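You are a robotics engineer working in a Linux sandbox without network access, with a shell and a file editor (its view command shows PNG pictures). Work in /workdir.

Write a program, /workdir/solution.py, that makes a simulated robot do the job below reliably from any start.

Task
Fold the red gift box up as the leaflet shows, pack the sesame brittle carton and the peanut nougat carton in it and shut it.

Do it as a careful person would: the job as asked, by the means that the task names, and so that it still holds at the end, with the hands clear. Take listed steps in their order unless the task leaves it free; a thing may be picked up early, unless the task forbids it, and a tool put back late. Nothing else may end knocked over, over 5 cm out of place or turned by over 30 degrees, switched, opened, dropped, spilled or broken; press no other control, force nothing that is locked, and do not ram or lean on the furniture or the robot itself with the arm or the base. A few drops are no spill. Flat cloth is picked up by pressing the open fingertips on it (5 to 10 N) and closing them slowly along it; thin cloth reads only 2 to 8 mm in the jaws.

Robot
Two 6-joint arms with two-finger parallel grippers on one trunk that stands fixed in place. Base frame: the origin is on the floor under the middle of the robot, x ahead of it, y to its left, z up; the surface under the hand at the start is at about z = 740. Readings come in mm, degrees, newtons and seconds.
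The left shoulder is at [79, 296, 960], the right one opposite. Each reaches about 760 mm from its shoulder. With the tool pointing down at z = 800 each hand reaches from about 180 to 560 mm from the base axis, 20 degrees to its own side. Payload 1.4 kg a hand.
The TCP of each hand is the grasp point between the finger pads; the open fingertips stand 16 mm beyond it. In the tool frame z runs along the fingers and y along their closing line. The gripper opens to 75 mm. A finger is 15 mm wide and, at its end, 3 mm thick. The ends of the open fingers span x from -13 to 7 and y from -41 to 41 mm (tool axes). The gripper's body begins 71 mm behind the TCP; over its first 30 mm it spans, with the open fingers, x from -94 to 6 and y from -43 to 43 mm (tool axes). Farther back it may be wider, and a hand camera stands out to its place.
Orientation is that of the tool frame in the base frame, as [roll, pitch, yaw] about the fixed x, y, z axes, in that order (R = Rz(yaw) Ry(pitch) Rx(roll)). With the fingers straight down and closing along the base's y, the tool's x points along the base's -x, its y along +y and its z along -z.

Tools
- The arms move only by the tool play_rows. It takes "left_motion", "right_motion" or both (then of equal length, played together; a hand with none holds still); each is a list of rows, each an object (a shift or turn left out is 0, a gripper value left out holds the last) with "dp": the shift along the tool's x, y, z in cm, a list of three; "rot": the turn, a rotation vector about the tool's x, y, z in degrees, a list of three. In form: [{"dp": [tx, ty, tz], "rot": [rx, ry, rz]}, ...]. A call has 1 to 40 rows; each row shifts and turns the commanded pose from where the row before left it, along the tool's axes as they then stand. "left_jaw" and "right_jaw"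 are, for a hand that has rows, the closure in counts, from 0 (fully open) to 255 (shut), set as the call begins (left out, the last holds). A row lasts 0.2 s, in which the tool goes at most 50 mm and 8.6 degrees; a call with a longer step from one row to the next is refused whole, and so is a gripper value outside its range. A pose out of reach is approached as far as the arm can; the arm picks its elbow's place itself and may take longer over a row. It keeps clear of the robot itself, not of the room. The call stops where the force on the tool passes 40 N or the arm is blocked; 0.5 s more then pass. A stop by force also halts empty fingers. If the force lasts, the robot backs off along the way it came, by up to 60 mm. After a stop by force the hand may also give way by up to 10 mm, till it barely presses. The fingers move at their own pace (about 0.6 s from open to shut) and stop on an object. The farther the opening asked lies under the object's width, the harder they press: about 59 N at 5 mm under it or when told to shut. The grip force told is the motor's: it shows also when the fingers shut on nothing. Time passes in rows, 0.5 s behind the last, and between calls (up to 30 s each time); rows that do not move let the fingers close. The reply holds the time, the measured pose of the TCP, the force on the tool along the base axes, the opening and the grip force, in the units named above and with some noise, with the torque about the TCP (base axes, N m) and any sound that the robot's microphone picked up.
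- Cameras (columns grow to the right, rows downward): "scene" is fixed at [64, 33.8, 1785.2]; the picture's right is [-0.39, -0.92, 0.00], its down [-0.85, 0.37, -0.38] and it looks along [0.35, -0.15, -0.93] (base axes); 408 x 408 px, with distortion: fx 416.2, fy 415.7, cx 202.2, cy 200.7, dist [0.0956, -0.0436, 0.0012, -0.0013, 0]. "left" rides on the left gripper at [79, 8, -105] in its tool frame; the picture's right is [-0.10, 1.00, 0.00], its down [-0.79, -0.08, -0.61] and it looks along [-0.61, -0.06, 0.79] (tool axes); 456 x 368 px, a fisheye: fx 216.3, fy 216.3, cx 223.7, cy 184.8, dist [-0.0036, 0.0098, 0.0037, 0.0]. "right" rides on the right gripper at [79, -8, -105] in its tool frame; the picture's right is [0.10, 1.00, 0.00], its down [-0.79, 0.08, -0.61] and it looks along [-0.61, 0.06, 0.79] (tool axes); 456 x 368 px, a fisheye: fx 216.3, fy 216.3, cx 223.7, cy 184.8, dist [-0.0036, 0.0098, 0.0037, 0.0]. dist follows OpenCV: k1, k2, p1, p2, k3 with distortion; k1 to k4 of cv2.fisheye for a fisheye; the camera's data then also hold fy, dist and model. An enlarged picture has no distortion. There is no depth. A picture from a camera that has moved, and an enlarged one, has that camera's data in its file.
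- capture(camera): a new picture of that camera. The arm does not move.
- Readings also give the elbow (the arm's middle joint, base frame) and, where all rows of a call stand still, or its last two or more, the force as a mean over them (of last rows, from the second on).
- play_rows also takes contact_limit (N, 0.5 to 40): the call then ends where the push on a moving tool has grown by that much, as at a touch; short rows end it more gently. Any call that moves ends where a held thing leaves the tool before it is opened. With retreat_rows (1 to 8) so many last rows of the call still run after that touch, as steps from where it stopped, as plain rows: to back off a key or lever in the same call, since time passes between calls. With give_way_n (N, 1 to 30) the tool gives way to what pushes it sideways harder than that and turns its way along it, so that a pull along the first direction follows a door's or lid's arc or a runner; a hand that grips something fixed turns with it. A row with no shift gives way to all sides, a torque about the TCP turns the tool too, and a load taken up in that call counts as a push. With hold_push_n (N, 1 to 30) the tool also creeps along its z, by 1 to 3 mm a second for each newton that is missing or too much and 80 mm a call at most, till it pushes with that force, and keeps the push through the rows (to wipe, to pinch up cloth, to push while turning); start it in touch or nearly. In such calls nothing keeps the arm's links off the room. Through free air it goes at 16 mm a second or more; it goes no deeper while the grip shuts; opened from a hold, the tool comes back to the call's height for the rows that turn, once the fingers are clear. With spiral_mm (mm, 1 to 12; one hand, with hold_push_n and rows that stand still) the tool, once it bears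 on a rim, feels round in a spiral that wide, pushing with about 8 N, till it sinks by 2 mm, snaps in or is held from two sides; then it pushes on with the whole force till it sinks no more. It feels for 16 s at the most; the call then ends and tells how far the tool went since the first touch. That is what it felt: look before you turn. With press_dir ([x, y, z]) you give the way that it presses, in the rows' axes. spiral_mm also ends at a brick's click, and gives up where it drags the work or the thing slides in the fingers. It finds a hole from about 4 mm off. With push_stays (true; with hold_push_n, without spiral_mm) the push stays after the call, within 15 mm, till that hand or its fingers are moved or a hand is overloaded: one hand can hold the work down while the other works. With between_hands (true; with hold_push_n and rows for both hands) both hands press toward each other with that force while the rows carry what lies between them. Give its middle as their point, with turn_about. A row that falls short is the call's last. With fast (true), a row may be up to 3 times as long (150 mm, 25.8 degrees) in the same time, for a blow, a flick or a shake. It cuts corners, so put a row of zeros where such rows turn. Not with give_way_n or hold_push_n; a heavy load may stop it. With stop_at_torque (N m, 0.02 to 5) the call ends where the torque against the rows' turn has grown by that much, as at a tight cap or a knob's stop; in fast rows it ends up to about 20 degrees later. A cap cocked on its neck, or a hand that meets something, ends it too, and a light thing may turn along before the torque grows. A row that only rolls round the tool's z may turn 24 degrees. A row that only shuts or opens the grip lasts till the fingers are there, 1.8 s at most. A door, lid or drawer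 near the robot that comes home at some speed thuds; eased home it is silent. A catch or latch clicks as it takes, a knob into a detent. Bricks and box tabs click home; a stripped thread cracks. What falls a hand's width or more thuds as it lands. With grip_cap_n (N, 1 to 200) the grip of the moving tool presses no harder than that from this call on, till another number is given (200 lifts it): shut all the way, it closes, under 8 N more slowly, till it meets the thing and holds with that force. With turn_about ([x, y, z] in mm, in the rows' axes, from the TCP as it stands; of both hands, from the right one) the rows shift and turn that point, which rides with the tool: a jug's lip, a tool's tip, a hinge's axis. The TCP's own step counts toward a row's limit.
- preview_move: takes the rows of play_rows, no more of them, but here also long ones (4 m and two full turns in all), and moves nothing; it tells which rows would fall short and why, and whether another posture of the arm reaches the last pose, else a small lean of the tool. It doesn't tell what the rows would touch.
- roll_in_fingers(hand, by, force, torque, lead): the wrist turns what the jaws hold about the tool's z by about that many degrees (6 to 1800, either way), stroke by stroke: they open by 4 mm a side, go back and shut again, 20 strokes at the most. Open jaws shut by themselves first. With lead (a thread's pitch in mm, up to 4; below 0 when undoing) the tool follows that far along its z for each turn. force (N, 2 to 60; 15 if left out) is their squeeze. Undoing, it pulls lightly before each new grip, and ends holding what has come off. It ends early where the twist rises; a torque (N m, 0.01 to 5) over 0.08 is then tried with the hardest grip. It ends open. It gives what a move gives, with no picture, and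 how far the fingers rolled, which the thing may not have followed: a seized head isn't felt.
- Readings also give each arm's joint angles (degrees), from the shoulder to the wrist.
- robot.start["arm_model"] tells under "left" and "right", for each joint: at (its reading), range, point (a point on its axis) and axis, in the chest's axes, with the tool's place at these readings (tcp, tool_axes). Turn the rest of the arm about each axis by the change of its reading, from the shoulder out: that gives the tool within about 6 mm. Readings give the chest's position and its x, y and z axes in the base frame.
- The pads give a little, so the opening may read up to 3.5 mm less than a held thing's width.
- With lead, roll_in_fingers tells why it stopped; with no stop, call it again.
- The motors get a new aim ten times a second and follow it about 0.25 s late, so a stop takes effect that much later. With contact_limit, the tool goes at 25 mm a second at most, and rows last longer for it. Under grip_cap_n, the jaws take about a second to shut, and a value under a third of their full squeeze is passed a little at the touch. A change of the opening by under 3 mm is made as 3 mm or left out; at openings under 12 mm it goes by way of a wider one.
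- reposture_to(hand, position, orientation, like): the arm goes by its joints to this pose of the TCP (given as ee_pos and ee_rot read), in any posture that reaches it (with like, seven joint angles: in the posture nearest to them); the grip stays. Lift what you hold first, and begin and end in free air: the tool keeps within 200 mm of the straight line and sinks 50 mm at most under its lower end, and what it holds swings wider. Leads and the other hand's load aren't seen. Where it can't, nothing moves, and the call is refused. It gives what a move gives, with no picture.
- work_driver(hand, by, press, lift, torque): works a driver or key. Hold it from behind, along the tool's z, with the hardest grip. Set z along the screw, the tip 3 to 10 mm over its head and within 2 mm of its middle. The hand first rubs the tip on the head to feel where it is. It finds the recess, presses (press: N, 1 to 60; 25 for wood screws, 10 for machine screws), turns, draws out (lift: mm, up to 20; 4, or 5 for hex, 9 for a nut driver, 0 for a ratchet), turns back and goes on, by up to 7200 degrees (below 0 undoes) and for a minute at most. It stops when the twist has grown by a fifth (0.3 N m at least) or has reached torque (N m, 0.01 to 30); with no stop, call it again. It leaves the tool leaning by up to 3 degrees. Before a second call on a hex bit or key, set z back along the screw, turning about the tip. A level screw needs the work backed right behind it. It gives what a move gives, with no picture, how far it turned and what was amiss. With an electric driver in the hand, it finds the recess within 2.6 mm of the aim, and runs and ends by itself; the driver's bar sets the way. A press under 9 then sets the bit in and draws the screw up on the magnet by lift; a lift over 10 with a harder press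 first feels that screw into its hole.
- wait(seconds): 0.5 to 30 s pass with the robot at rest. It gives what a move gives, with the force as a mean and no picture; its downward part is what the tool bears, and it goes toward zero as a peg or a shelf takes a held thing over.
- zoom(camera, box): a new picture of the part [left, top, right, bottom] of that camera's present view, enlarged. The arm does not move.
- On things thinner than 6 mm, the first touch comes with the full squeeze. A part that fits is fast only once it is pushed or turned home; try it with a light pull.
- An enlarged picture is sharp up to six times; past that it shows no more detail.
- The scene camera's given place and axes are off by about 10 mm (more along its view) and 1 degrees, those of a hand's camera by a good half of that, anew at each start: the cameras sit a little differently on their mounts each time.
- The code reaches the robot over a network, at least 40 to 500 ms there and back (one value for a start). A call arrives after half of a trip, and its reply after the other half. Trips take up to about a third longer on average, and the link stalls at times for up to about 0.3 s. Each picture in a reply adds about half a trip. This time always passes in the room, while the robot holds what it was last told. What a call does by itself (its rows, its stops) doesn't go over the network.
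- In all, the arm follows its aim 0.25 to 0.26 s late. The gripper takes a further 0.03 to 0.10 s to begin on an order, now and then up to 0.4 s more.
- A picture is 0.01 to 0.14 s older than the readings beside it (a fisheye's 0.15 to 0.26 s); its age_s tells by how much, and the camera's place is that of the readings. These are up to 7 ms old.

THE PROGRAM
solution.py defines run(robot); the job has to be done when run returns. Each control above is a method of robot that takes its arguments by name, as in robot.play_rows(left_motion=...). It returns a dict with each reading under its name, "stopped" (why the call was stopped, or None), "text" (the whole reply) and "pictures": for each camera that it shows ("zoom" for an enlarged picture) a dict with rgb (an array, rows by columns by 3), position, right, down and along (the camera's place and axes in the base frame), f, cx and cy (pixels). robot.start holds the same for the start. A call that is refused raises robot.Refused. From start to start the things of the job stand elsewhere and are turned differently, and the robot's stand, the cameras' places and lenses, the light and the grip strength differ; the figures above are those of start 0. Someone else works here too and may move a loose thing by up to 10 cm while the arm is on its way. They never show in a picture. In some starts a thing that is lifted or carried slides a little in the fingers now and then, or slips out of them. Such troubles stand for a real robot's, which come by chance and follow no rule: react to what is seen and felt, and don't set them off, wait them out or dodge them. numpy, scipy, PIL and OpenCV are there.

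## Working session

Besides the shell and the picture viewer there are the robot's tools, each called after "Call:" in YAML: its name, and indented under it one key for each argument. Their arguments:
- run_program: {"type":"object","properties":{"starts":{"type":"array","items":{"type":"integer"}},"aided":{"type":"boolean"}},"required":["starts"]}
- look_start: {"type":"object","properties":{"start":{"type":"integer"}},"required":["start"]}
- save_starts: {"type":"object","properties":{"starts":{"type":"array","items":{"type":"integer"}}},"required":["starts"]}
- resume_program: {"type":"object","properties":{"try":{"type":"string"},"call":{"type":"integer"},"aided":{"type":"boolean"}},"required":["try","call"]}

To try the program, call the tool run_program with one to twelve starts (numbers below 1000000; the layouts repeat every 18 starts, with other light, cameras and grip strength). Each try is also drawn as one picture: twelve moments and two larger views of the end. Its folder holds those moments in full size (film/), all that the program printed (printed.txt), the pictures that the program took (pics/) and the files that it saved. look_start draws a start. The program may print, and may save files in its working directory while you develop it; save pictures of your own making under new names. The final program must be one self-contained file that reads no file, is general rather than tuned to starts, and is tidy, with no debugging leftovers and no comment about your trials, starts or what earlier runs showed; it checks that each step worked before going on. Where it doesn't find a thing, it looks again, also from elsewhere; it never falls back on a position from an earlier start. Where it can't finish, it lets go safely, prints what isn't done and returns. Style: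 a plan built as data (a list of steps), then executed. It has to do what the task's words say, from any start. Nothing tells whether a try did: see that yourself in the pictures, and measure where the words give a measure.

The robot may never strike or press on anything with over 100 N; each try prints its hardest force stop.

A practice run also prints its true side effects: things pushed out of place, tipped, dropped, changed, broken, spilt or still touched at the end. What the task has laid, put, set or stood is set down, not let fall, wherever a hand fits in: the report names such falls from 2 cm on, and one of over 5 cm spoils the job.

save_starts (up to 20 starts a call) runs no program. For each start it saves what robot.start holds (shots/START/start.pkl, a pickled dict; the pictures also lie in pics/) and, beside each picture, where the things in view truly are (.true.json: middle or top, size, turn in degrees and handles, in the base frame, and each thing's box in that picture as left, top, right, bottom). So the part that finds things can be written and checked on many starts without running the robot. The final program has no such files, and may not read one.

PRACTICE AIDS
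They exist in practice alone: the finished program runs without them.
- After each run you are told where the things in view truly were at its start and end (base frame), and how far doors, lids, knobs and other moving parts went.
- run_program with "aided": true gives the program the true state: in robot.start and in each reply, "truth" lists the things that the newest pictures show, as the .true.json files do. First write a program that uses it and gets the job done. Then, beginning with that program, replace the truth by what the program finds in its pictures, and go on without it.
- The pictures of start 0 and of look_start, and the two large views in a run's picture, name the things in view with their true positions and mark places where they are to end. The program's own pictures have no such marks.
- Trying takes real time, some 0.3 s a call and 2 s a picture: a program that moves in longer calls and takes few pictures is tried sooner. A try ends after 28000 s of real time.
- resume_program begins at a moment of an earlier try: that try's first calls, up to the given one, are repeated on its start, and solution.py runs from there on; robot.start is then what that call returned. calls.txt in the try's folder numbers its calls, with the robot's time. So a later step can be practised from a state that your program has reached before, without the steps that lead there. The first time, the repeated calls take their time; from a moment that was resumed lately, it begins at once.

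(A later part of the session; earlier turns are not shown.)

View /workdir/runs/080_start800044/film.png

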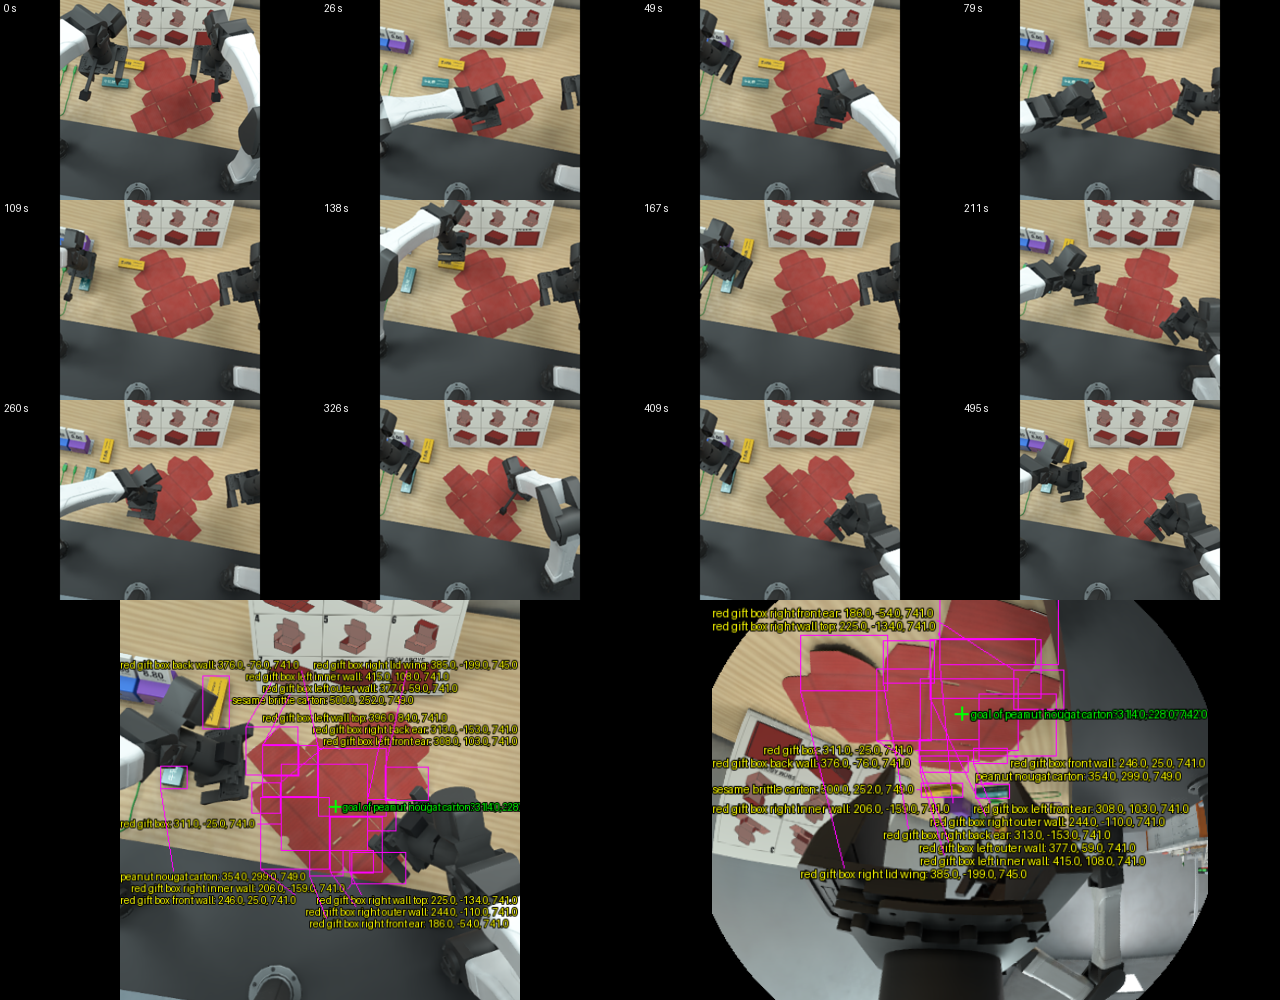

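```bash
cd /workdir && ls && wc -l src/* && cat src/y_plan.py src/z_run.py
```

```text
build.py
dev
lg.sh
mont.py
pics
rect.py
runs
shots
show_truth.py
solution.py
src
src_v1
src_v2
src_v3
src_v4
start0
sub.py
    62 src/a_head.py
   130 src/b_blank.py
   154 src/c_view.py
   104 src/d_arm.py
   146 src/e_belief.py
   224 src/f_rig.py
   171 src/g_find.py
   163 src/h_pose.py
   457 src/i_bench.py
   328 src/j_job.py
    71 src/y_plan.py
     8 src/z_run.py
  2018 total
# ---------------------------------------------------------------- the plan

Step = namedtuple('Step', 'name action place creases check')
# Where the box is to stand, at least inset from the table's front edge; its shape there, and where the hands come low.
Place = namedtuple('Place', 'x yaw inset slack shape hand_room')
ROUND_THE_BOX = [(-170, 170, -125, 112)]
ASKEW = Place(370, -128, 100, 17, folded(), [(-60, 10, -135, -100), (110, 145, 150, 200)])
FOR_BACK_WALL = Place(394, -90, 62, 14, folded(), [(0, 230, 100, 230)])
FOR_FRONT_WALL = Place(396, -90, 62, 14, folded(back=88), [(0, 100, -135, -100)])
FOR_EARS = Place(364, -90, 62, 13, folded(back=88, front=88), ROUND_THE_BOX)
FOR_SIDE_WALLS = FOR_EARS._replace(x=368, slack=20, hand_room=[(-245, 245, -60, 40)])
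FOR_LID = Place(364, -90, 62, 14, folded(back=88, front=88, outer=88), ROUND_THE_BOX)
ROUGHLY = FOR_LID._replace(x=368, slack=20)
FOR_SHUTTING = FOR_LID._replace(x=358, slack=32)
TRIES = 5


def bent(*limits):
    """A check that each of these creases, given with its least angle, is bent at least so far."""
    return lambda job: all(job.angle(fold) >= least for fold, least in limits)


def make_plan():
    """The steps in their order: what each is called, what it does, the creases it moves and its check."""
    plan = [Step('find the blank and the cartons', Job.survey, None, [], lambda job: len(job.cartons) == len(CARTONS)),
            Step('learn how the arms stand', Job.calibrate, ASKEW, [], lambda job: job.arms_known),
            Step('lift a wing', Job.lift_wing, ASKEW, ['right wing'], bent(('right wing', 7))),
            Step('lift the front wall', Job.lift_front_wall, ASKEW, ['front'], bent(('front', 18))),
            Step('raise the back wall', Job.raise_back_wall, FOR_BACK_WALL, ['back', 'lid', 'right wing'], bent(('back', 83))),
            Step('raise the front wall', Job.raise_front_wall, FOR_FRONT_WALL, ['front'], bent(('front', 78)))]
    plan += [Step(f'fold the {side} {wall} ear in', partial(Job.fold_ear, hand=side, wall=wall), FOR_EARS,
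                  [f'{side} {wall} ear', wall], bent((f'{side} {wall} ear', 72)))
             for side in ('right', 'left') for wall in ('back', 'front')]
    plan += [Step(f'raise the {side} side wall', partial(Job.raise_side_wall, side=side), FOR_SIDE_WALLS,
                  [side + ' outer', 'front'], bent((side + ' outer', 30))) for side in ('right', 'left')]
    plan += [Step(f'roll the {side} inner wall in', partial(Job.lock_side_wall, side=side), ROUGHLY,
                  [side + ' outer', side + ' top', side + ' inner'], lambda job, side=side: side in job.locked)
             for side in ('left', 'right')]
    plan += [Step(f'pack the {name} carton', partial(Job.pack, name=name), ROUGHLY, [], lambda job, name=name: name in job.packed)
             for name in CARTONS]
    lid = ['lid', 'tuck', 'left wing', 'right wing']
    plan += [Step('fold the wings', Job.fold_wings, FOR_LID, lid, bent(('left wing', 42), ('right wing', 42))),
             Step('fold the tuck', Job.fold_tuck, FOR_LID, lid, bent(('tuck', 60))),
             Step('lead the wings into the box', Job.enter_wings, FOR_LID, lid,
                  bent(('lid', 22), ('left wing', 75), ('right wing', 75))),
             Step('shut the lid', Job.shut_lid, FOR_SHUTTING, lid, bent(('lid', 84)))]
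    return plan


def carry_out(job, step, later):
    """Does a step till its check is met, and returns whether it is; later are the steps that follow."""
    job.loose, sure = step.creases, True
    for tries_left in range(TRIES, -1, -1):
        try:
            if job.table and not sure:
                job.find_box()
            sure = False
            if step.check(job) or not tries_left:
                break
            if step.place:
                job.arrange([each.place for each in [step] + later])
            expected = step.action(job)
            job.watch()
            job.look(drift=4, expect=expected)
            sure = True
        except Setback as setback:
            print(f'{step.name}: {setback}')
            job.withdraw()
    return step.check(job)


def run(robot):
    job, plan = Job(robot), make_plan()
    for number, step in enumerate(plan):
        if not carry_out(job, step, plan[number + 1:]):
            job.withdraw()
            print('Not done:', '; '.join(step.name for step in plan[number:]))
            return
    print('The box is folded, packed and shut.')
```

```bash
cd /workdir && cat src/i_bench.py
```

```text
# ---------------------------------------------------------------- looking, carrying and shifting

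HELD = TIP - [0, 0, 2]      # the point of the tool that is in the middle of a carton
LEANS = (14, 26, 2, 36, -10, -22)       # with which a carton may be taken; only those above 0 fit into the box
CARRY_HEIGHT = 38
MIDDLE = vec(350, 0, -90)   # a frame between the hands


def other(hand):
    return HANDS[hand == 'left']


class Bench:
    """The table with the box and the cartons on it, as the hands see and shift them."""

    def __init__(self, robot):
        self.rig = Rig(robot)
        self.belief, self.go = self.rig.belief, self.rig.go
        self.table = None
        self.cartons = {}           # name: pose and size, of those that have been found
        self.packed = set()         # cartons that have been seen to lie in the box
        self.carried = None         # the hand that holds a carton and where it took it
        self.unfinished = Counter()     # how often a hand, with a lean, has not got a carton up
        self.shots = []             # those of the last look
        self.loose = []             # creases that the step under way may have left at any angle
        self.moved = 0.0            # how far the box was from where the last look expected it
        self.belief.mean[Belief.BOX] = MIDDLE

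    def angle(self, fold):
        return self.belief.angle(fold)

    def stand(self):
        """A frame at the box, as far as both hands can comfortably follow it."""
        x, y, yaw = self.belief.pose
        return vec(np.clip(x, 280, 420), np.clip(y, -70, 50), np.clip(wrap(yaw + 90), -12, 12) - 90)

    def make_way(self, hand, *places):
        """Takes the other hand well away from one that is to work at these places."""
        side = 1 if hand == 'right' else -1
        beyond = np.clip(max(side * place[1] for place in places), 0, 120)
        self.go({other(hand): [ASIDE]}, MIDDLE + vec(0, side * beyond, 0), jaws={other(hand): 75})

    # ------------------------------------------------------------ looking

    def views(self, poses):
        """A shot from each of these poses with each hand."""
        shots = []
        for pose in poses:
            self.watch(pose=pose)
            for hand in HANDS:
                shots.append(self.rig.shot(hand))
                self.rig.learn_fingers(shots[-1])
        return shots

    def survey(self):
        """Finds the flat blank, maps the table and finds the cartons."""
        shots = self.views(SURVEY)
        self.belief.put_in_room(shots)
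        self.belief.mean[Belief.BOX] = seek_box(shots, self.belief.shape, (400, -70), 160, range(0, 360, 15))
        self.belief.loosen(15)
        if np.median([self.belief.fit(shot) for shot in shots]) < 0.6:
            raise Setback('the blank was not found')
        shots += self.learn_arms() + self.views([OUTWARD])
        self.belief.put_in_room(shots)
        self.table = Table(shots)
        for name in CARTONS:
            self.find_carton(name, shots)
            self.table.make_free(*self.cartons[name])

    def learn_arms(self):
        """Shows the flat blank to each hand from several sides, which tells how its arm truly stands."""
        shots, frame = [], self.stand()
        for hand in HANDS:
            self.make_way(hand, frame)
            for pose in CLOSE_VIEWS:
                if self.rig.ease(hand, [in_room(hand, pose, frame)], 75) > 0:
                    self.go({hand: [pose]}, frame, rest=1)
                    shots += self.look([hand], drift=0.2)
                    self.rig.learn_fingers(shots[-1])
        self.watch()
        return shots

    def watch(self, hands=HANDS, pose=WATCH):
        self.go({hand: [pose] for hand in hands}, self.stand(), jaws=dict.fromkeys(hands, 75), rest=2, roughly=True)
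        for hand in hands:
            self.rig.start_afresh(hand)

    def look(self, hands=HANDS, drift=2.0, expect=None):
        """Learns how the box stands from new pictures; expect has the likely angles of creases just bent.

        If the box is not about where and as it should be, it is sought.
        """
        belief = self.belief
        for fold, angle in (expect or {}).items():
            if belief.free[FOLDS.index(fold)]:
                belief.assume(fold, angle, 10)
        shots = self.shots = [self.rig.shot(hand) for hand in hands]
        before, expected = belief.pose, belief.save()
        share = match_box(belief, shots, drift)
        if share < 0.8:
            first = belief.save()
            belief.restore(expected)
            belief.put_in_room(shots)
            belief.mean[Belief.BOX] = seek_box(shots, belief.shape, before, 110, before[2] + np.arange(-45, 46, 15))
            self.doubt_creases()
            second = match_box(belief, shots, 10)
            if max(share, second) < 0.6:
                belief.restore(expected)
                raise Setback('the box does not look as it should')
            if second < share + 0.04:
                belief.restore(first)
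        self.moved = np.abs(belief.pose - before).max()
        return shots

    def doubt_creases(self):
        for fold in self.loose:
            if self.belief.free[FOLDS.index(fold)]:
                self.belief.assume(fold, self.angle(fold), 25)

    def check_unmoved(self, hand):
        """A last look before the hand touches the box."""
        self.look([hand], drift=4)
        if self.moved > 20:
            raise Setback('the box has moved')

    def find_box(self):
        """Looks at the box anew, trusting little of what was believed, and from elsewhere if need be."""
        for pose in (WATCH, OTHER_WATCH, *SURVEY):
            self.watch(pose=pose)
            self.doubt_creases()
            try:
                return self.look(drift=10)
            except Setback:
                continue
        raise Setback('the box was not found')

    def panels(self, height):
        """The outlines, in the room, of those panels of the box that rise above this height."""
        return [points for points in placed(self.belief.shape.rings(), self.belief.pose) if points[:, 2].max() > TABLE + height]

    def seek(self, name, shots):
        self.belief.put_in_room(shots)
        return seek_carton(shots, name, self.table, self.panels(25))

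    def find_carton(self, name, shots=()):
        """Finds a carton in these shots, or else in new ones from above."""
        self.cartons.pop(name, None)
        for poses in ((), SURVEY, (OUTWARD, OTHER_WATCH)):
            found = self.seek(name, self.views(poses) if poses else shots)
            if found:
                self.cartons[name] = found
                x, y, _ = self.belief.to_box(vec(found[0][:2], TABLE))
                if abs(x) < 35 and abs(y) < 42 and self.angle('left inner') > 80:
                    self.packed.add(name)
                return
        raise Setback(f'the {name} carton was not found')

    def check_cartons(self):
        """Seeks each loose carton that is lost or that the last look showed somewhere else."""
        seen = {name: self.seek(name, self.shots) for name in self.cartons.keys() - self.packed}
        for name in sorted(set(CARTONS) - self.packed):
            if name not in seen or seen[name] and np.linalg.norm((seen[name][0] - self.cartons[name][0])[:2]) > 35:
                self.find_carton(name)

    # ------------------------------------------------------------ letting go

    def withdraw(self):
        """Sets down what is carried and takes the hands off the card: last the one that has been holding it still."""
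        rig = self.rig
        if self.carried and rig.opening(self.carried[0]) > 10:
            hand, taken = self.carried
            self.attempt(rig.move, {hand: [shifted(taken, z=90), shifted(taken, z=12)]})
            self.attempt(rig.move, {hand: [taken]}, speed=20)
        self.carried = None
        for hand in sorted(HANDS, key=lambda hand: hand not in rig.working):
            here, opening = rig.present(hand), rig.opening(hand)
            if here[2] < TABLE + 145:
                jaws = {hand: np.clip(opening + 10, 38, 75) if opening > 0.5 else 0}
                self.attempt(rig.move, {hand: [backed_off(here, 0)]}, jaws=jaws, rest=3, grip_cap_n=200)
                self.attempt(rig.move, {hand: [backed_off(here, 50)]}, speed=50)
                self.attempt(rig.move, {hand: [shifted(rig.present(hand), z=max(0, TABLE + 160 - rig.present(hand)[2]))]})

    @staticmethod
    def attempt(move, *arguments, **options):
        """Makes a move that may well fall short."""
        try:
            move(*arguments, roughly=True, **options)
        except Setback as setback:
            print('while letting go:', setback)

    # ------------------------------------------------------------ the cartons

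    def grasp(self, hand, pose, height, lean):
        """The waypoint, in the room, of a hand that has a carton by its long sides, leaning toward its camera.

        Far from its shoulder the hand also leans a little across the carton.
        """
        easiest = self.rig.natural(hand, pose) + (-10 if hand == 'left' else 10)
        heading = easiest + wrap(pose[2] - easiest, 180)
        along, across = turn(UP, heading)[:2, :2].T
        home = self.rig.arms[hand].points[0][:2] - pose[:2]
        side_lean = np.interp(np.linalg.norm(home), [450, 510], [0, 9]) * (unit(home) @ across)
        return aim(vec(pose[:2], TABLE + height), heading, lean * along + side_lean * across, point=HELD)

    def stretch(self, hand, places):
        """How far these places are from a hand's shoulder; inf for those well over on the other hand's side."""
        distance = np.linalg.norm(places[..., :2] - self.rig.arms[hand].points[0][:2], axis=-1)
        return np.where(places[..., 1] * (1 if hand == 'right' else -1) < 110, distance, np.inf)

    def ease_at(self, pose, hand, lean):
        """The ease with which a hand takes or leaves a carton at this pose."""
        if self.stretch(hand, pose) > 620:
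            return -50
        return self.rig.ease(hand, [self.grasp(hand, pose, height, lean) for height in (9, 50, 110)], 62)

    def ways_to_take(self, pose, hands=HANDS, leans=LEANS, least=0):
        """Each hand and lean with which a carton at this pose can be taken, the easiest first."""
        ease = {way: self.ease_at(pose, *way) for way in product(hands, leans)}
        return sorted((way for way in ease if ease[way] > least), key=lambda way: (self.unfinished[way], -min(ease[way], 8)))

    def ways_to_pack(self, pose, least=0):
        return self.ways_to_take(pose, ['left' if pose[1] > 0 else 'right'], [lean for lean in LEANS if lean > 0], least)

    def take(self, name, hand, lean, goal):
        """Comes down on a carton that is to go to a goal, looking as it goes, and lifts it; returns its size as it lay."""
        rig, height = self.rig, 110
        self.unfinished[hand, lean] += 1
        self.make_way(hand, self.cartons[name][0], goal)
        self.go({hand: [BESIDE_BOX]}, MIDDLE)
        for _ in range(5):
            before = self.cartons.pop(name)[0]
            rig.move({hand: [self.grasp(hand, before, height, lean)]}, jaws={hand: 62}, rest=2, grip_cap_n=20)
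            found = self.seek(name, [rig.shot(hand)])
            if not found:
                raise Setback(f'the {name} carton is not where it was')
            pose, size = self.cartons[name] = found
            near = np.linalg.norm(pose[:2] - before[:2]) < 12 and abs(wrap(pose[2] - before[2], 180)) < 10
            if near and height < 110:
                break
            height = 50 if near else 110
        else:
            raise Setback(f'the {name} carton does not lie still')
        taken = self.grasp(hand, pose, 9, lean)
        rig.move({hand: [shifted(taken, z=28)]})
        rig.move({hand: [taken]}, speed=40, rest=1)
        del self.cartons[name]
        rig.jaws({hand: 0}, grip_cap_n=20)
        if not size[1] - 6 < rig.opening(hand) < size[1] + 3:
            raise Setback(f'the fingers missed the {name} carton')
        self.carried = hand, taken
        self.carry(name, size, [shifted(taken, z=CARRY_HEIGHT - 9)])
        self.unfinished[hand, lean] -= 1
        return size

    def carry(self, name, size, path, **options):
        hand = self.carried[0]
        self.rig.move({hand: path}, **options)
        if self.rig.opening(hand) < size[1] - 6:
            raise Setback(f'the {name} carton has slipped out')

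    def set_down(self, name, size, down, away):
        """Lowers the carried carton to a waypoint, lets go, leaves by a path and sees where it lies."""
        hand = self.carried[0]
        self.carry(name, size, [shifted(down, z=8)], speed=60)
        self.carry(name, size, [pushing(down, (0, 0, 0.5))], speed=20, rest=1)
        self.carried = None
        self.rig.move({hand: [down]}, jaws={hand: size[1] + 8}, rest=3)
        self.rig.move({hand: away}, speed=80, rest=1)
        self.rig.jaws({hand: 75})
        self.find_carton(name, [self.rig.shot(hand)])

    def parking(self, name, start, taken):
        """A hand, its lean and a free place off the taken cells for a carton that lies at start, or None."""
        table = self.table
        things = 1 - table.free | table.layer([points for key, (pose, size) in self.cartons.items() if key != name
                                               for points in placed(cuboid(size), pose)])
        raised = table.clearance(table.layer(self.panels(25)))
        cells = np.argwhere(table.free)
        places = table.CORNER + table.CELL * cells[(cells % 2 == 0).all(1)]
        poses = np.vstack([np.c_[places, np.full(len(places), yaw)] for yaw in (0, 30, 60, 90, 120, 150)])
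        outline = np.array([(x, y) for x in np.linspace(-56, 56, 9) for y in (-20, 0, 20)])
        along = np.c_[cos(poses[:, 2]), sin(poses[:, 2])]
        points = poses[:, None, :2] + outline[:, :1] * along[:, None] + outline[:, 1:] * along[:, None, ::-1] * [-1, 1]
        from_things = (table.read(table.clearance(things), points) - 8 - 14 * (np.abs(outline[:, 0]) < 30)).min(1)
        from_box = table.read(table.clearance(taken), points).min(1) - 8
        gaps = table.read(raised, np.linspace(start[:2], poses[:, :2], 12))
        ways = self.ways_to_take(start) or self.ways_to_take(start, least=-8)
        if not ways:
            raise Setback(f'the {name} carton is out of reach')
        stretch = np.min([self.stretch(hand, poses) for hand in {hand for hand, _ in ways}], 0)
        fit = (np.minimum(from_things, from_box) >= 0) & (gaps.min(0) > np.minimum(gaps[0] - 4, 65)) & (stretch < 580)
        merit = np.minimum(from_things, 20) / 2 + np.minimum(from_box, 24) / 2 - np.maximum(stretch - 480, 0) / 8
        merit -= np.linalg.norm(poses[:, :2] - start[:2], axis=1) / 50
        for _ in range(150):
            if not fit.any():
                break
            pose = poses[np.argmax(np.where(fit, merit, -np.inf))]
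            way = next((way for way in ways if self.ease_at(pose, *way) > 3), None)
            if way and self.ways_to_pack(pose, 3):
                return *way, pose
            fit &= (np.abs(poses - pose) > 20).any(1)
        return None

    def moves_off(self, name, taken):
        """The moves that get a carton off these cells: one, or two by way of the middle, which both hands reach."""
        start = self.cartons[name][0]
        direct = self.parking(name, start, taken)
        if direct:
            return [direct]
        halfway = self.parking(name, start, self.table.layer(self.panels(5)) | self.table.aside)
        onward = halfway and self.parking(name, halfway[2], taken)
        return [halfway, onward] if onward else []

    def clear(self, needed, wanted):
        """Puts the cartons off the cells that are needed now and, where there is room, off those wanted later."""
        self.check_cartons()
        for name in sorted(self.cartons.keys() - self.packed, key=lambda name: -abs(self.cartons[name][0][1])):
            pose, size = self.cartons[name]
            under = self.table.layer(placed(cuboid(size), pose))
            must_go = (under & needed).any() or not self.ways_to_pack(pose)
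            moves = self.moves_off(name, needed | wanted) if must_go or (under & wanted).any() else []
            if must_go and not moves:
                moves = self.moves_off(name, needed)
                if not moves:
                    raise Setback(f'there is no room for the {name} carton')
            for move in moves:
                self.park(name, *move)

    def park(self, name, hand, lean, pose):
        size, down = self.take(name, hand, lean, pose), self.grasp(hand, pose, 9, lean)
        self.carry(name, size, [shifted(down, z=CARRY_HEIGHT - 9)])
        self.set_down(name, size, down, [shifted(down, z=100)])
        self.go({hand: [BESIDE_BOX]}, MIDDLE)
        self.watch()
        self.look(drift=4)

    # ------------------------------------------------------------ the box's place

    def work_pose(self, place):
        """The box's pose at a place, as far as the table has room."""
        outline = np.vstack(placed(place.shape.rings(), vec(0, 0, place.yaw)))
        farthest = self.table.back - outline[:, 0].max() - 12
        return vec(max(self.table.front + place.inset, min(place.x, farthest)), 0, place.yaw)

    def work_room(self, place, pose):
        """The cells that the box and the hands need at a place, with the box at this pose."""
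        hands = [np.array([(x0, y0, 0), (x1, y0, 0), (x1, y1, 0), (x0, y1, 0)]) for x0, x1, y0, y1 in place.hand_room]
        return self.table.layer(placed(place.shape.rings() + hands, pose))

    def route(self, goal):
        """Poses by which the box gets to a goal: to its depth and square first, then sideways."""
        pose = self.belief.pose
        swing = wrap(goal[2] - pose[2])
        strokes = int(np.ceil(abs(swing) / 45)) * (abs(swing) > 12)
        turns = [vec(goal[0], pose[1], pose[2] + swing * k / strokes) for k in range(1, strokes + 1)]
        return [pose] + turns + [vec(goal[:2], pose[2] + swing)]

    def arrange(self, places):
        """Brings the box to the first of these places and clears the room for it, and for the others if it can."""
        place, goal = places[0], self.work_pose(places[0])
        wanted = np.any([self.work_room(later, self.work_pose(later)) for later in places], 0)
        for _ in range(9):
            if (np.abs(wrap(self.belief.pose - goal)) < place.slack * vec(1, 1.5, 1 / 3)).all():
                return self.clear(self.work_room(place, self.belief.pose), wanted)
            route, rings = self.route(goal), self.belief.shape.rings()
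            poses = [pose for a, b in zip(route, route[1:]) for pose in np.linspace(a, b, 12)]
            swept = self.table.layer([points for pose in poses for points in placed(rings, pose)])
            self.clear(cv2.dilate(swept, np.ones((3, 3))), wanted)
            if np.abs(self.belief.pose - route[0]).max() < 10:
                flat = self.angle('left outer') + self.angle('right outer') < 15
                (self.drag if flat else self.shove if self.angle('lid') > 12 else self.pull)(route[1])
                self.belief.mean[Belief.BOX] = route[1]
                self.watch()
                self.look(drift=10)
        raise Setback('the box did not come to its place')

    def drag_track(self, hand, goal, ahead, lean_out):
        """The waypoints of a hand that slides the blank to a pose; it touches so far ahead and leans so much more away."""
        start, side = self.belief.pose, 1 if hand == 'left' else -1
        swing = goal[2] - start[2]
        if self.angle('back') > 15:
            spot = turn(UP, start[2]) @ vec(-178 * side, -15, 0)
        elif max(self.angle('front'), self.angle('right wing')) > 4:
            spot = turn(UP, start[2] + np.clip(wrap(-90 - swing / 2 - start[2]), -22, 22)) @ vec(-100 * side, 0, 0)
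        else:
            spot = turn(UP, -swing / 2) @ vec(ahead, 92 * side, 0)
        track = []
        for t in np.linspace(0, 1, int(abs(swing) / 8) + 3):
            at = vec((start + t * (goal - start))[:2], TABLE + 0.6) + turn(UP, swing * t) @ spot
            stretch = np.linalg.norm((at - self.rig.arms[hand].points[0])[:2])
            heading, lean = 180 - 80 * side, (lean_out - np.interp(stretch, [400, 660], [0, 30]), 28 * side)
            track.append(aim(at, heading, lean, point=lowest(heading, lean)))
        return track

    def drag(self, goal, press=3.5):
        """Slides the blank to a pose under the fingertips of both hands."""
        def ease(hand, track):
            return min(4, rig.ease(hand, [track[0], shifted(track[0], z=45), shifted(track[0], z=100), track[-1]], 75))

        rig, touch, slide = self.rig, {}, {}
        for hand in HANDS:
            tracks = [self.drag_track(hand, goal, *way) for way in ((0, 0), (25, 0), (45, 0), (45, 12), (-25, -5), (-45, -10))]
            touch[hand] = max(tracks, key=partial(ease, hand))
            ways = np.diff(touch[hand], axis=0)[:, :3]
            ways /= np.maximum(np.linalg.norm(ways, axis=1, keepdims=True), 3)
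            slide[hand] = [pushing(w, 0.55 * (press + 1) * way - press * UP) for w, way in zip(touch[hand][1:], ways)]
        rig.move({hand: [shifted(touch[hand][0], z=100), shifted(touch[hand][0], z=45)] for hand in HANDS}, rest=2,
                 jaws=dict.fromkeys(HANDS, 0), grip_cap_n=200)
        self.look(drift=4)
        if self.moved > 12:
            raise Setback('the box has moved')
        rig.move({hand: [shifted(touch[hand][0], z=9)] for hand in HANDS}, speed=80)
        rig.move({hand: [touch[hand][0], pushing(touch[hand][0], -press * UP)] for hand in HANDS}, speed=20)
        rig.move({hand: slide[hand] + [pushing(touch[hand][-1], -press * UP)] for hand in HANDS}, speed=50)
        rig.move({hand: [shifted(touch[hand][-1], z=z) for z in (10, 100)] for hand in HANDS})

    def pinch(self, poses, eased=None, **options):
        """Shuts the fingers of each hand at its waypoint and feels that they have card between them.

        Their first touch comes with the full squeeze; then it is eased to this force, if one is given.
        """
        self.go({hand: [pose] for hand, pose in poses.items()}, jaws=dict.fromkeys(poses, 0), rest=5, grip_cap_n=200, **options)
        for hand in poses:
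            if not 0.5 < self.rig.opening(hand) < 5:
                raise Setback(f'the {hand} fingers missed the card')
        if eased:
            self.rig.jaws(dict.fromkeys(poses, 0), grip_cap_n=eased)

    def pinch_front_wall(self, hand):
        """Takes the front wall between the fingers, which also sets it upright."""
        y = -53.5 - 40 * cos(self.angle('front'))
        self.go({hand: [wall_pinch(y, 100)]}, jaws={hand: 40})
        self.go({hand: [wall_pinch(y)]}, speed=80)
        self.pinch({hand: wall_pinch()}, speed=25)

    def free_front_wall(self, hand):
        self.go({hand: [wall_pinch()]}, jaws={hand: 40}, rest=2)
        self.go({hand: [wall_pinch(z=105)]})
        self.watch([hand])

    def pull(self, goal):
        """Moves the half-folded box to a pose by its front wall."""
        hand = 'right' if self.belief.pose[1] < 40 else 'left'
        self.pinch_front_wall(hand)
        self.go({hand: [pushing(wall_pinch(z=39), 0.3 * UP)]}, goal, speed=40)
        self.belief.mean[Belief.BOX] = goal
        self.free_front_wall(hand)

    def shove(self, goal):
        """Moves the box to a pose between both hands, for its lid hangs over the front wall."""
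        over = shifted(side_hold(40), z=70)
        self.go(dict.fromkeys(HANDS, [over, side_hold(20)]), jaws=dict.fromkeys(HANDS, 60))
        self.go(dict.fromkeys(HANDS, [side_hold(), side_hold(0, 4)]), speed=30)
        self.go(dict.fromkeys(HANDS, [side_hold(0, 4)]), goal, speed=40)
        self.go(dict.fromkeys(HANDS, [side_hold(20), over]), goal)
```

```bash
cd /workdir && cat src/j_job.py
```

```text
# ---------------------------------------------------------------- folding and packing

def springs_back_to(angle):
    """Where a crease comes to rest that was bent this far."""
    return 0.6 * (angle - 13)


class Job(Bench):
    """The steps of the leaflet. Each begins and ends with both hands watching the box."""

    def __init__(self, robot):
        super().__init__(robot)
        self.arms_known = False
        self.locked = set()         # sides whose tabs have clicked home

    def calibrate(self):
        self.learn_arms()
        self.arms_known = True

    def pin(self, hand, pose, force=19):
        """Presses the flat card to the table with this force."""
        self.go({hand: [backed_off(pose, 70), backed_off(pose, 9)]}, jaws={hand: 75})
        self.go({hand: [pose, pushing(pose, -force * UP)]}, speed=20)

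    def unpin(self, hand, pose):
        self.go({hand: [pose, backed_off(pose, 80)]}, speed=100)

    def bend(self, hand, pose, angles, force, most):
        """Pushes a crease through these angles, as hard as it takes to keep up; returns the angle reached."""
        for angle in angles:
            waypoint, way = pose(angle), (pose(angle + 1) - pose(angle - 1))[:3] / 2
            for _ in range(3):
                self.go({hand: [pushing(waypoint, force * unit(way))]}, speed=50)
                lag = (waypoint[:3] - self.rig.felt(hand, waypoint[9:])) @ unit(way)
                force = np.clip(force + np.clip(0.12 * lag, -1, 1.2), 0, most)
                if lag < 5:
                    break
        return angle - lag / np.linalg.norm(way)

    def prise(self, hand, fold, crease, edge, heading, lean, top, press, grip):
        """Squeezes a flat panel between its crease and its free edge, and tips it up to the angle top."""
        rig, crease, edge = self.rig, vec(crease, 0), vec(edge, 0)
        out, width = unit(edge - crease), np.linalg.norm(edge - crease)
        finger, wide = crease - 11 * out, width + 16

        def pose(*arguments, **options):
            return spanning(finger, out, heading, lean, *arguments, **options)

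        self.make_way(hand, self.belief.pose)
        self.go({hand: [shifted(pose(wide), z=50)]}, jaws={hand: wide}, rest=1, grip_cap_n=200)
        self.check_unmoved(hand)
        start, tilt = max(0, self.angle(fold)), 0
        self.go({hand: [shifted(pose(wide), z=8)]}, speed=60)
        finger = finger - rig.off(hand, pose(wide))
        self.go({hand: [pose(wide, share=0.5), pose(wide, 0, 7, 0.4)]}, speed=22)
        span = width * cos(start) + 1
        self.go({hand: [pose(wide, 0, 7, 0.4)]}, jaws={hand: span}, rest=3)
        finger = finger + rig.off(hand, pose(span))
        self.go({hand: [pose(span, 0, press, 0.9)]}, speed=40, may_slide=True)
        self.go({hand: [pose(span, 0, press, 0.9)]}, jaws={hand: span - 3.3}, grip_cap_n=grip, rest=4, may_slide=True)
        for number, ahead in enumerate(np.linspace(0, top - start, int((top - start) / 15) + 2)[1:]):
            if rig.opening(hand) < min(span, width * cos(start)) - 8:
                break
            span, tilt = rig.opening(hand), ahead
            self.go({hand: [pose(span, tilt, press)]}, jaws={hand: 1 - number % 2}, grip_cap_n=grip, speed=40, may_slide=True)
        self.go({hand: [pose(75, tilt, press / 2)]}, jaws={hand: 75}, grip_cap_n=200, rest=2)
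        self.go({hand: [pose(75, tilt), backed_off(pose(75, tilt), 25), shifted(pose(75), z=90)]})
        return {fold: springs_back_to(start + tilt)}

    def lift_front_wall(self):
        return self.prise('right', 'front', (-24, -53.5), (-24, -111.8), 0, 12, 52, 18, 10)

    def lift_wing(self):
        self.go({'right': [BESIDE_LID]})
        expected = self.prise('right', 'right wing', (70, 174), (119.7, 174), -90, 34, 38, 14, 7)
        self.go({'right': [BESIDE_LID]})
        return expected

    def pinch_flat_wing(self):
        """Slips a finger under the wing of the flat lid, turns the wing up and takes it."""
        axes = tool(*lid_lift(0, 0, 45)[3:6])

        def lower_finger(at, back=0.0, force=(0, 0, 0)):
            return aim_axes(at, axes, force, vec(1, -12, 15.5 - back))

        self.pin('left', ON_LID, 12)
        self.go({'right': [BESIDE_LID, lower_finger((130, 166, 40))]}, jaws={'right': 24}, rest=1)
        self.check_unmoved('right')
        self.go({'right': [lower_finger((126, 166, 9))]}, speed=60)
        self.go({'right': [lower_finger((125, 166, 2.5), 0, (0, 0, -1)), lower_finger((112, 166, 2.5), 0, (-3, 0, -1))]}, speed=20)
        path = [lower_finger(folded(wing=wing).place('right wing', (119.7, 166, 0)), back)
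                for wing, back in ((20, 7), (30, 9), (40, 12), (46, 16))]
        deep = aim_axes(folded(wing=46).place('right wing', (98, 166, 0)), axes, point=vec(0, -12, 8))
        self.go({'right': path + [deep]}, speed=40)
        self.pinch({'right': lid_lift(0, 0, 45)}, eased=6, speed=20)
        self.unpin('left', ON_LID)
        self.pin('left', ON_SIDE_WALL)

    def raise_back_wall(self):
        """Lifts the lid by its wing and so bends the back wall well past upright, for it springs back."""
        if self.angle('back') < 10:
            self.pinch_flat_wing()
        else:
            self.pin('left', ON_SIDE_WALL)
            self.check_unmoved('right')
            pose = lid_lift(self.angle('back'), self.angle('lid'), self.angle('right wing'))
            self.go({'right': [backed_off(pose, 50), pose]}, jaws={'right': 30}, speed=80)
            self.pinch({'right': pose}, eased=6)
        self.go({'right': [lid_lift(back, lid, wing, 1) for back, lid, wing in
                           ((15, 5, 45), (30, 9, 45), (45, 11, 45), (60, 13, 45), (75, 15, 42))
                           if back > min(self.angle('back'), 70)]}, speed=40)
        self.pinch({'right': lid_lift(75, 15, 42, 1)})
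        reached = self.bend('right', lid_push, (85, 97, 109, 121, 132, 143, 153, 161), 3.5, 12)
        self.rig.call('wait', seconds=25)
        self.go({'right': [lid_lift(125, -33, 18), lid_lift(105, -24, 20), lid_lift(92, -18, 22)]}, speed=40)
        self.rig.jaws({'right': 30})
        self.go({'right': [backed_off(lid_lift(92, -18, 22), 55)]})
        self.unpin('left', ON_SIDE_WALL)
        ears = min(0, 1.4 * (143 - reached))
        return {'back': springs_back_to(reached) + 3, 'lid': -20, 'right wing': 23, 'left back ear': ears, 'right back ear': ears}

    def raise_front_wall(self):
        self.pin('left', ON_SIDE_WALL)
        self.check_unmoved('right')
        self.go({'right': [aim(at, 0, (10, -20)) for at in ((60, -122, 100), (30, -121, 40), (30, -119, 9))]}, jaws={'right': 0})
        self.go({'right': [aim((30, -107, 9), 0, (10, -20))] + [front_push(a) for a in range(35, 111, 15)]}, speed=50)
        reached = self.bend('right', front_push, (125, 138, 148), 3.2, 9)
        self.rig.call('wait', seconds=25)
        self.go({'right': [backed_off(front_push(a), 0) for a in (120, 100, 75)] + [aim((40, -80, 110), 0, (10, -20))]}, speed=80)
        self.unpin('left', ON_SIDE_WALL)
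        return {'front': springs_back_to(reached) + 10}

    def fold_ear(self, hand, wall):
        def push(angle):
            return ear_push(wall, angle)

        way = 1 if wall == 'front' else -1
        self.pin(other(hand), ON_SIDE_WALL)
        self.check_unmoved(hand)
        first = -5 if wall == 'front' else -25
        behind, after = backed_off(shifted(push(first), y=-20 * way), 0), backed_off(push(72), 0)
        over, clear = ((30, 0, 55), (35, 0, 55)) if wall == 'front' else ((50, -5, 45), (50, -25, 50))
        self.go({hand: [shifted(behind, *over), behind]}, jaws={hand: 0})
        self.go({hand: [push(angle) for angle in np.linspace(first, 112, 7)]}, speed=50)
        reached = self.bend(hand, push, (131, 149, 164), 1.2, 3)
        self.go({hand: [backed_off(push(angle), 0) for angle in (140, 112, 92)] + [after, shifted(after, *clear)]}, speed=70)
        self.unpin(other(hand), ON_SIDE_WALL)
        return {f'{hand} {wall} ear': springs_back_to(reached) - 4, wall: self.angle(wall) - 7}

    def raise_side_wall(self, side):
        """One hand tips the box by its front wall, so that the other gets under the side wall."""
        def low(x, z):
            return aim((x, -18, z), -90, (47, -18))

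        holder = other(side)
        self.pinch_front_wall(holder)
        self.look([side], drift=4, expect={'front': 90})
        self.go({side: [low(225, 70), low(212, 14)], holder: [wall_pinch(tilt=7)]}, jaws={side: 0}, rest=1)
        self.go({side: [low(182, 14)]}, speed=60)
        self.go({side: [side_push(25, 3, 0.3)], holder: [wall_pinch()]}, speed=40)
        self.go({side: [side_push(a, a / 9, 0.6) for a in (40, 55, 70, 80, 92)] + [side_push(90, 35, 1)]}, speed=60, rest=10)
        path = [side_push(a, 10, 0) for a in (80, 60, 40)]
        self.go({side: path + [shifted(path[-1], 35, 0, 25), aim((200, -50, 170), -30, (15, -10))]}, speed=80)
        self.free_front_wall(holder)
        return {side + ' outer': 47, side + ' top': 4, side + ' inner': 4, 'front': 82}

    def straighten_back_wall(self, hand):
        """Pulls the back wall upright by its ear, which else stands too high for the side wall to go over it."""
        back, ear = self.angle('back'), self.angle(hand + ' back ear')
        taken, pulled = ear_pinch(back, ear), ear_pinch(91, 96, (0, -0.3, -1))
        self.go({hand: [shifted(taken, 0, -25, 50), taken]}, jaws={hand: 26})
        self.pinch({hand: taken}, eased=20)
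        self.go({hand: [ear_pinch(back, 96), pulled]}, speed=30, rest=1, may_slide=True)
        self.rig.jaws({hand: 26})
        self.go({hand: [shifted(backed_off(pulled, 0), 0, -25, 50)]})
        self.watch([hand])
        self.look([hand], expect={'back': 88, hand + ' outer': self.angle(hand + ' outer')})

    def press_tabs_home(self, side, grip):
        """Holds the doubled side wall lightly and draws the fingers down it, till its tabs click."""
        rig, clicks = self.rig, self.rig.clicks
        try:
            for closure in range(3):
                self.go({side: [side_squeeze(force=1)]}, jaws={side: closure}, grip_cap_n=200, speed=30, rest=4, may_slide=True)
                if rig.opening(side) < 6.7 and rig.reading[side + '_grip_force'] > 30:
                    break
            height = rig.felt(side)[2]
            for force in (2, *grip + vec(4, 8, 11, 14, 17, 20)):
                if rig.clicks == clicks and rig.felt(side)[2] > 8:
                    self.go({side: [side_squeeze(z=height, force=force)]}, jaws={side: 0}, grip_cap_n=grip, speed=30, rest=3,
                            may_slide=True)
        finally:
            if rig.clicks > clicks:
                self.locked.add(side)
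                self.belief.fix({f'{side} {part}': 89.5 for part in ('outer', 'top', 'inner', 'front ear', 'back ear')})
                self.belief.fix({'front': 89.5, 'back': 88.5})
        here = side_squeeze(z=rig.felt(side)[2])
        self.go({side: [here]}, may_slide=True)
        self.go({side: [here]}, jaws={side: 24 if side in self.locked else 16}, rest=4, grip_cap_n=200)

    def roll_over(self, side):
        """Rolls the inner wall over into the box, which leaves the fingers astride both walls."""
        outer = self.angle(side + ' outer')
        inner = outer + self.angle(side + ' top') + self.angle(side + ' inner')
        if inner > 245:
            return self.go({side: [shifted(side_squeeze(72, 95), y=-20), side_squeeze(72)]}, jaws={side: 36}, speed=80)
        start = shifted(side_roll(inner - 4, outer - 4), x=14)
        self.go({side: [shifted(start, 15, 0, 60), start]}, jaws={side: 50})
        self.go({side: [side_roll(a, min(90, a - inner + outer - 2), 0.8)
                        for a in np.linspace(inner + 2, max(120, inner + 45), 4)]}, speed=60, rest=1)
        self.bend(side, side_roll, [a for a in (140, 160, 180, 200, 218) if a > min(inner + 45, 210)], 1.2, 5)
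        self.go({side: [side_squeeze(68, 26, 2), side_squeeze(68, force=3)]}, jaws={side: 26}, speed=40, may_slide=True)

    def lock_side_wall(self, side):
        """One hand holds the front wall upright while the other doubles the side wall over the ears."""
        holder = other(side)
        self.pinch_front_wall(holder)
        self.look([side], drift=4, expect={'front': 90})
        if self.angle('back') < 85 and self.angle(side + ' inner') < 30:
            self.straighten_back_wall(side)
        self.roll_over(side)
        for part in ('outer', 'top', 'inner'):
            self.belief.assume(f'{side} {part}', 85, 10)
        for grip in (7, 10, 13):
            self.press_tabs_home(side, grip)
            if side in self.locked:
                break
            self.go({side: [side_squeeze(force=-3)]}, speed=30, may_slide=True)
        self.go({side: [shifted(side_squeeze(z=95), y=-20)]}, jaws={side: 24 if side in self.locked else 40}, may_slide=True)
        self.free_front_wall(holder)
        if side not in self.locked:
            raise Setback('the tabs did not click')

    def pack(self, name):
        """Lays a carton in the box: the first along the back wall, the second before it."""
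        if name in self.packed:
            return
        y, tilt = (-23, 8) if self.packed else (26, -17)
        hand, lean = self.ways_to_pack(self.cartons[name][0])[0]
        size = self.take(name, hand, lean, self.belief.pose)

        def over(x, y, z, tilt=0.0):
            waypoint = aim_axes((x, y, z), turn((1, 0, 0), -tilt) @ tool(0, lean, 0), point=HELD)
            return in_room(hand, waypoint, self.belief.pose)

        lay = self.carried[1]
        out, behind, _ = self.belief.to_box(lay[:3])
        path = [over(215, behind - 40, CARRY_HEIGHT)] * int(abs(out) < 200 and behind > 80) + [over(215, -10, 45)]
        self.carry(name, size, [vec(waypoint[:3], lay[3:]) for waypoint in path] + [over(205, -25, 92)], rest=1)
        self.check_unmoved(other(hand))
        self.carry(name, size, [over(0, 0, 92), over(0, 0.8 * y, 72, tilt), over(0, y, 45, tilt)], speed=90)
        self.set_down(name, size, over(0, y, CARD + 1 + 9 * cos(tilt) + 20 * abs(sin(tilt)), tilt),
                      [over(0, 0.8 * y, 45, tilt), over(0, 0.4 * y, 70, tilt / 2), over(0, -5, 105)])

    def fold_wings(self):
        """Each hand bends its wing past square, in turn, while the other steadies the lid."""
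        def both(right, left, **options):
            self.go({'right': right, 'left': left}, **options)

        def at(wing, lid=-12):
            return wing_pinch(lid, wing, 1)

        taken = {hand: wing_pinch(self.angle('lid'), self.angle(hand + ' wing')) for hand in HANDS}
        self.go({hand: [backed_off(pose, 50), pose] for hand, pose in taken.items()}, jaws=dict.fromkeys(HANDS, 30), speed=80, rest=1)
        self.pinch(taken)
        both([at(25, -20), at(45)], [at(25, -20), at(45)], speed=70)
        both([at(45)], [at(wing) for wing in (65, 85, 108)], speed=70, rest=25)
        both([at(wing) for wing in (45, 45, 65, 85, 108)], [at(80), at(55)], speed=70, rest=25)
        both([at(80, -3), at(55, -3)], [at(55, -3)], speed=70)
        last = wing_pinch(-3, 55)
        both([last], [last], jaws=dict.fromkeys(HANDS, 30), rest=3)
        both([backed_off(last, 50)], [backed_off(last, 50)])
        return {'left wing': 55, 'right wing': 55, 'lid': -17}

    def fold_tuck(self):
        """The left hand holds the box while the right one leans the lid back and bends the tuck well past square."""
        self.pinch_front_wall('left')
        self.look(['right'], drift=4)
        taken = tuck_pinch(self.angle('lid'), self.angle('tuck'))
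        self.go({'right': [shifted(taken, 80, -30, 0), shifted(taken, x=42), taken]}, jaws={'right': 30}, speed=100, rest=1)
        self.pinch({'right': taken})
        self.go({'right': [tuck_pinch(*key) for key in ((-10, 30), (-18, 60, 1), (-30, 90, 2), (-43, 112, 2), (-58, 130, 3))
                           if key[1] > self.angle('tuck')]}, speed=60)
        self.rig.call('wait', seconds=25)
        last = tuck_pinch(-2, 68)
        self.go({'right': [tuck_pinch(-28, 92), last]}, speed=60)
        self.go({'right': [last]}, jaws={'right': 30}, rest=3)
        self.go({'right': [shifted(last, x=45), shifted(last, 110, -30, 0)]})
        self.free_front_wall('left')
        return {'tuck': 70, 'lid': -17, 'right wing': 50}

    def enter_wings(self):
        """Both hands press the wings in and lower the lid till the wings are between the side walls."""
        def both(path, **options):
            self.go(dict.fromkeys(HANDS, path), **options)

        lid = min(self.angle('lid'), 20)
        both([lid_corner(lid, 75, 8, 25), lid_corner(lid, 42, 8), lid_corner(lid, 30, 4)], jaws=dict.fromkeys(HANDS, 50), speed=80, rest=1)
        path = [lid_corner(lid + 3, 18, 1, force=(-0.3, -0.5, -0.5))]
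        path += [lid_corner(angle, out, force=(-0.7, -0.5, -0.5)) for angle, out in ((lid + 8, 8), (0, 0), (15, 0), (30, 0)) if angle > lid + 4]
        both(path + [lid_corner(angle, up=4, force=(-0.6, -0.6, -1)) for angle in (45, 58)], speed=50, rest=1)
        both([lid_corner(58, 12, up=4, force=(0, 0, -0.7))], speed=40, rest=20)
        both([lid_corner(58, 12, 10, 4), lid_corner(58, 20, 25, 4), lid_corner(58, 100, 25, 4)], speed=50)
        return {'lid': 35, 'left wing': 87, 'right wing': 87, 'tuck': self.angle('tuck')}

    def shut_lid(self):
        """Squeezes the tuck under, leads it in behind the front wall and presses the lid down."""
        def grip(lid, tuck, force=0.0):
            pose = ridge_grip(lid, tuck, min(lid + tuck / 2 - 90, 40), force)
            self.go({'right': [pose]}, jaws={'right': ridge_span(tuck)}, speed=40, rest=1)

        lid, tuck = self.angle('lid'), self.angle('tuck')
        self.make_way('right', self.belief.pose)
        path = [ridge_grip(angle, tuck, -4) for angle in (lid - 14, lid, (lid + 54) / 2, 54)]
        self.go({'right': [shifted(path[0], 90, 0, 10), path[0]]}, jaws={'right': ridge_span(tuck)}, speed=100, grip_cap_n=200)
        self.go({'right': path[1:]}, speed=50, rest=1)
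        for angle in (84, 96, 106, 116, 126, 136):
            grip(54, angle, np.interp(angle, [80, 126], [0, 1.5]))
        for lid, tuck in ((62, 136), (69, 136), (69, 120)):
            grip(lid, tuck, 1.5)
        opening = ridge_span(120) + 8
        self.rig.jaws({'right': opening})
        self.go({'right': [lid_press(69, opening, 1)]}, speed=40)
        self.go({'right': [lid_press(80, opening, 2), lid_press(90, opening, 3)]}, speed=30, rest=5)
        self.go({'right': [shifted(lid_press(90, opening), z=50)]})
        return {'lid': 88, 'tuck': 90}
```

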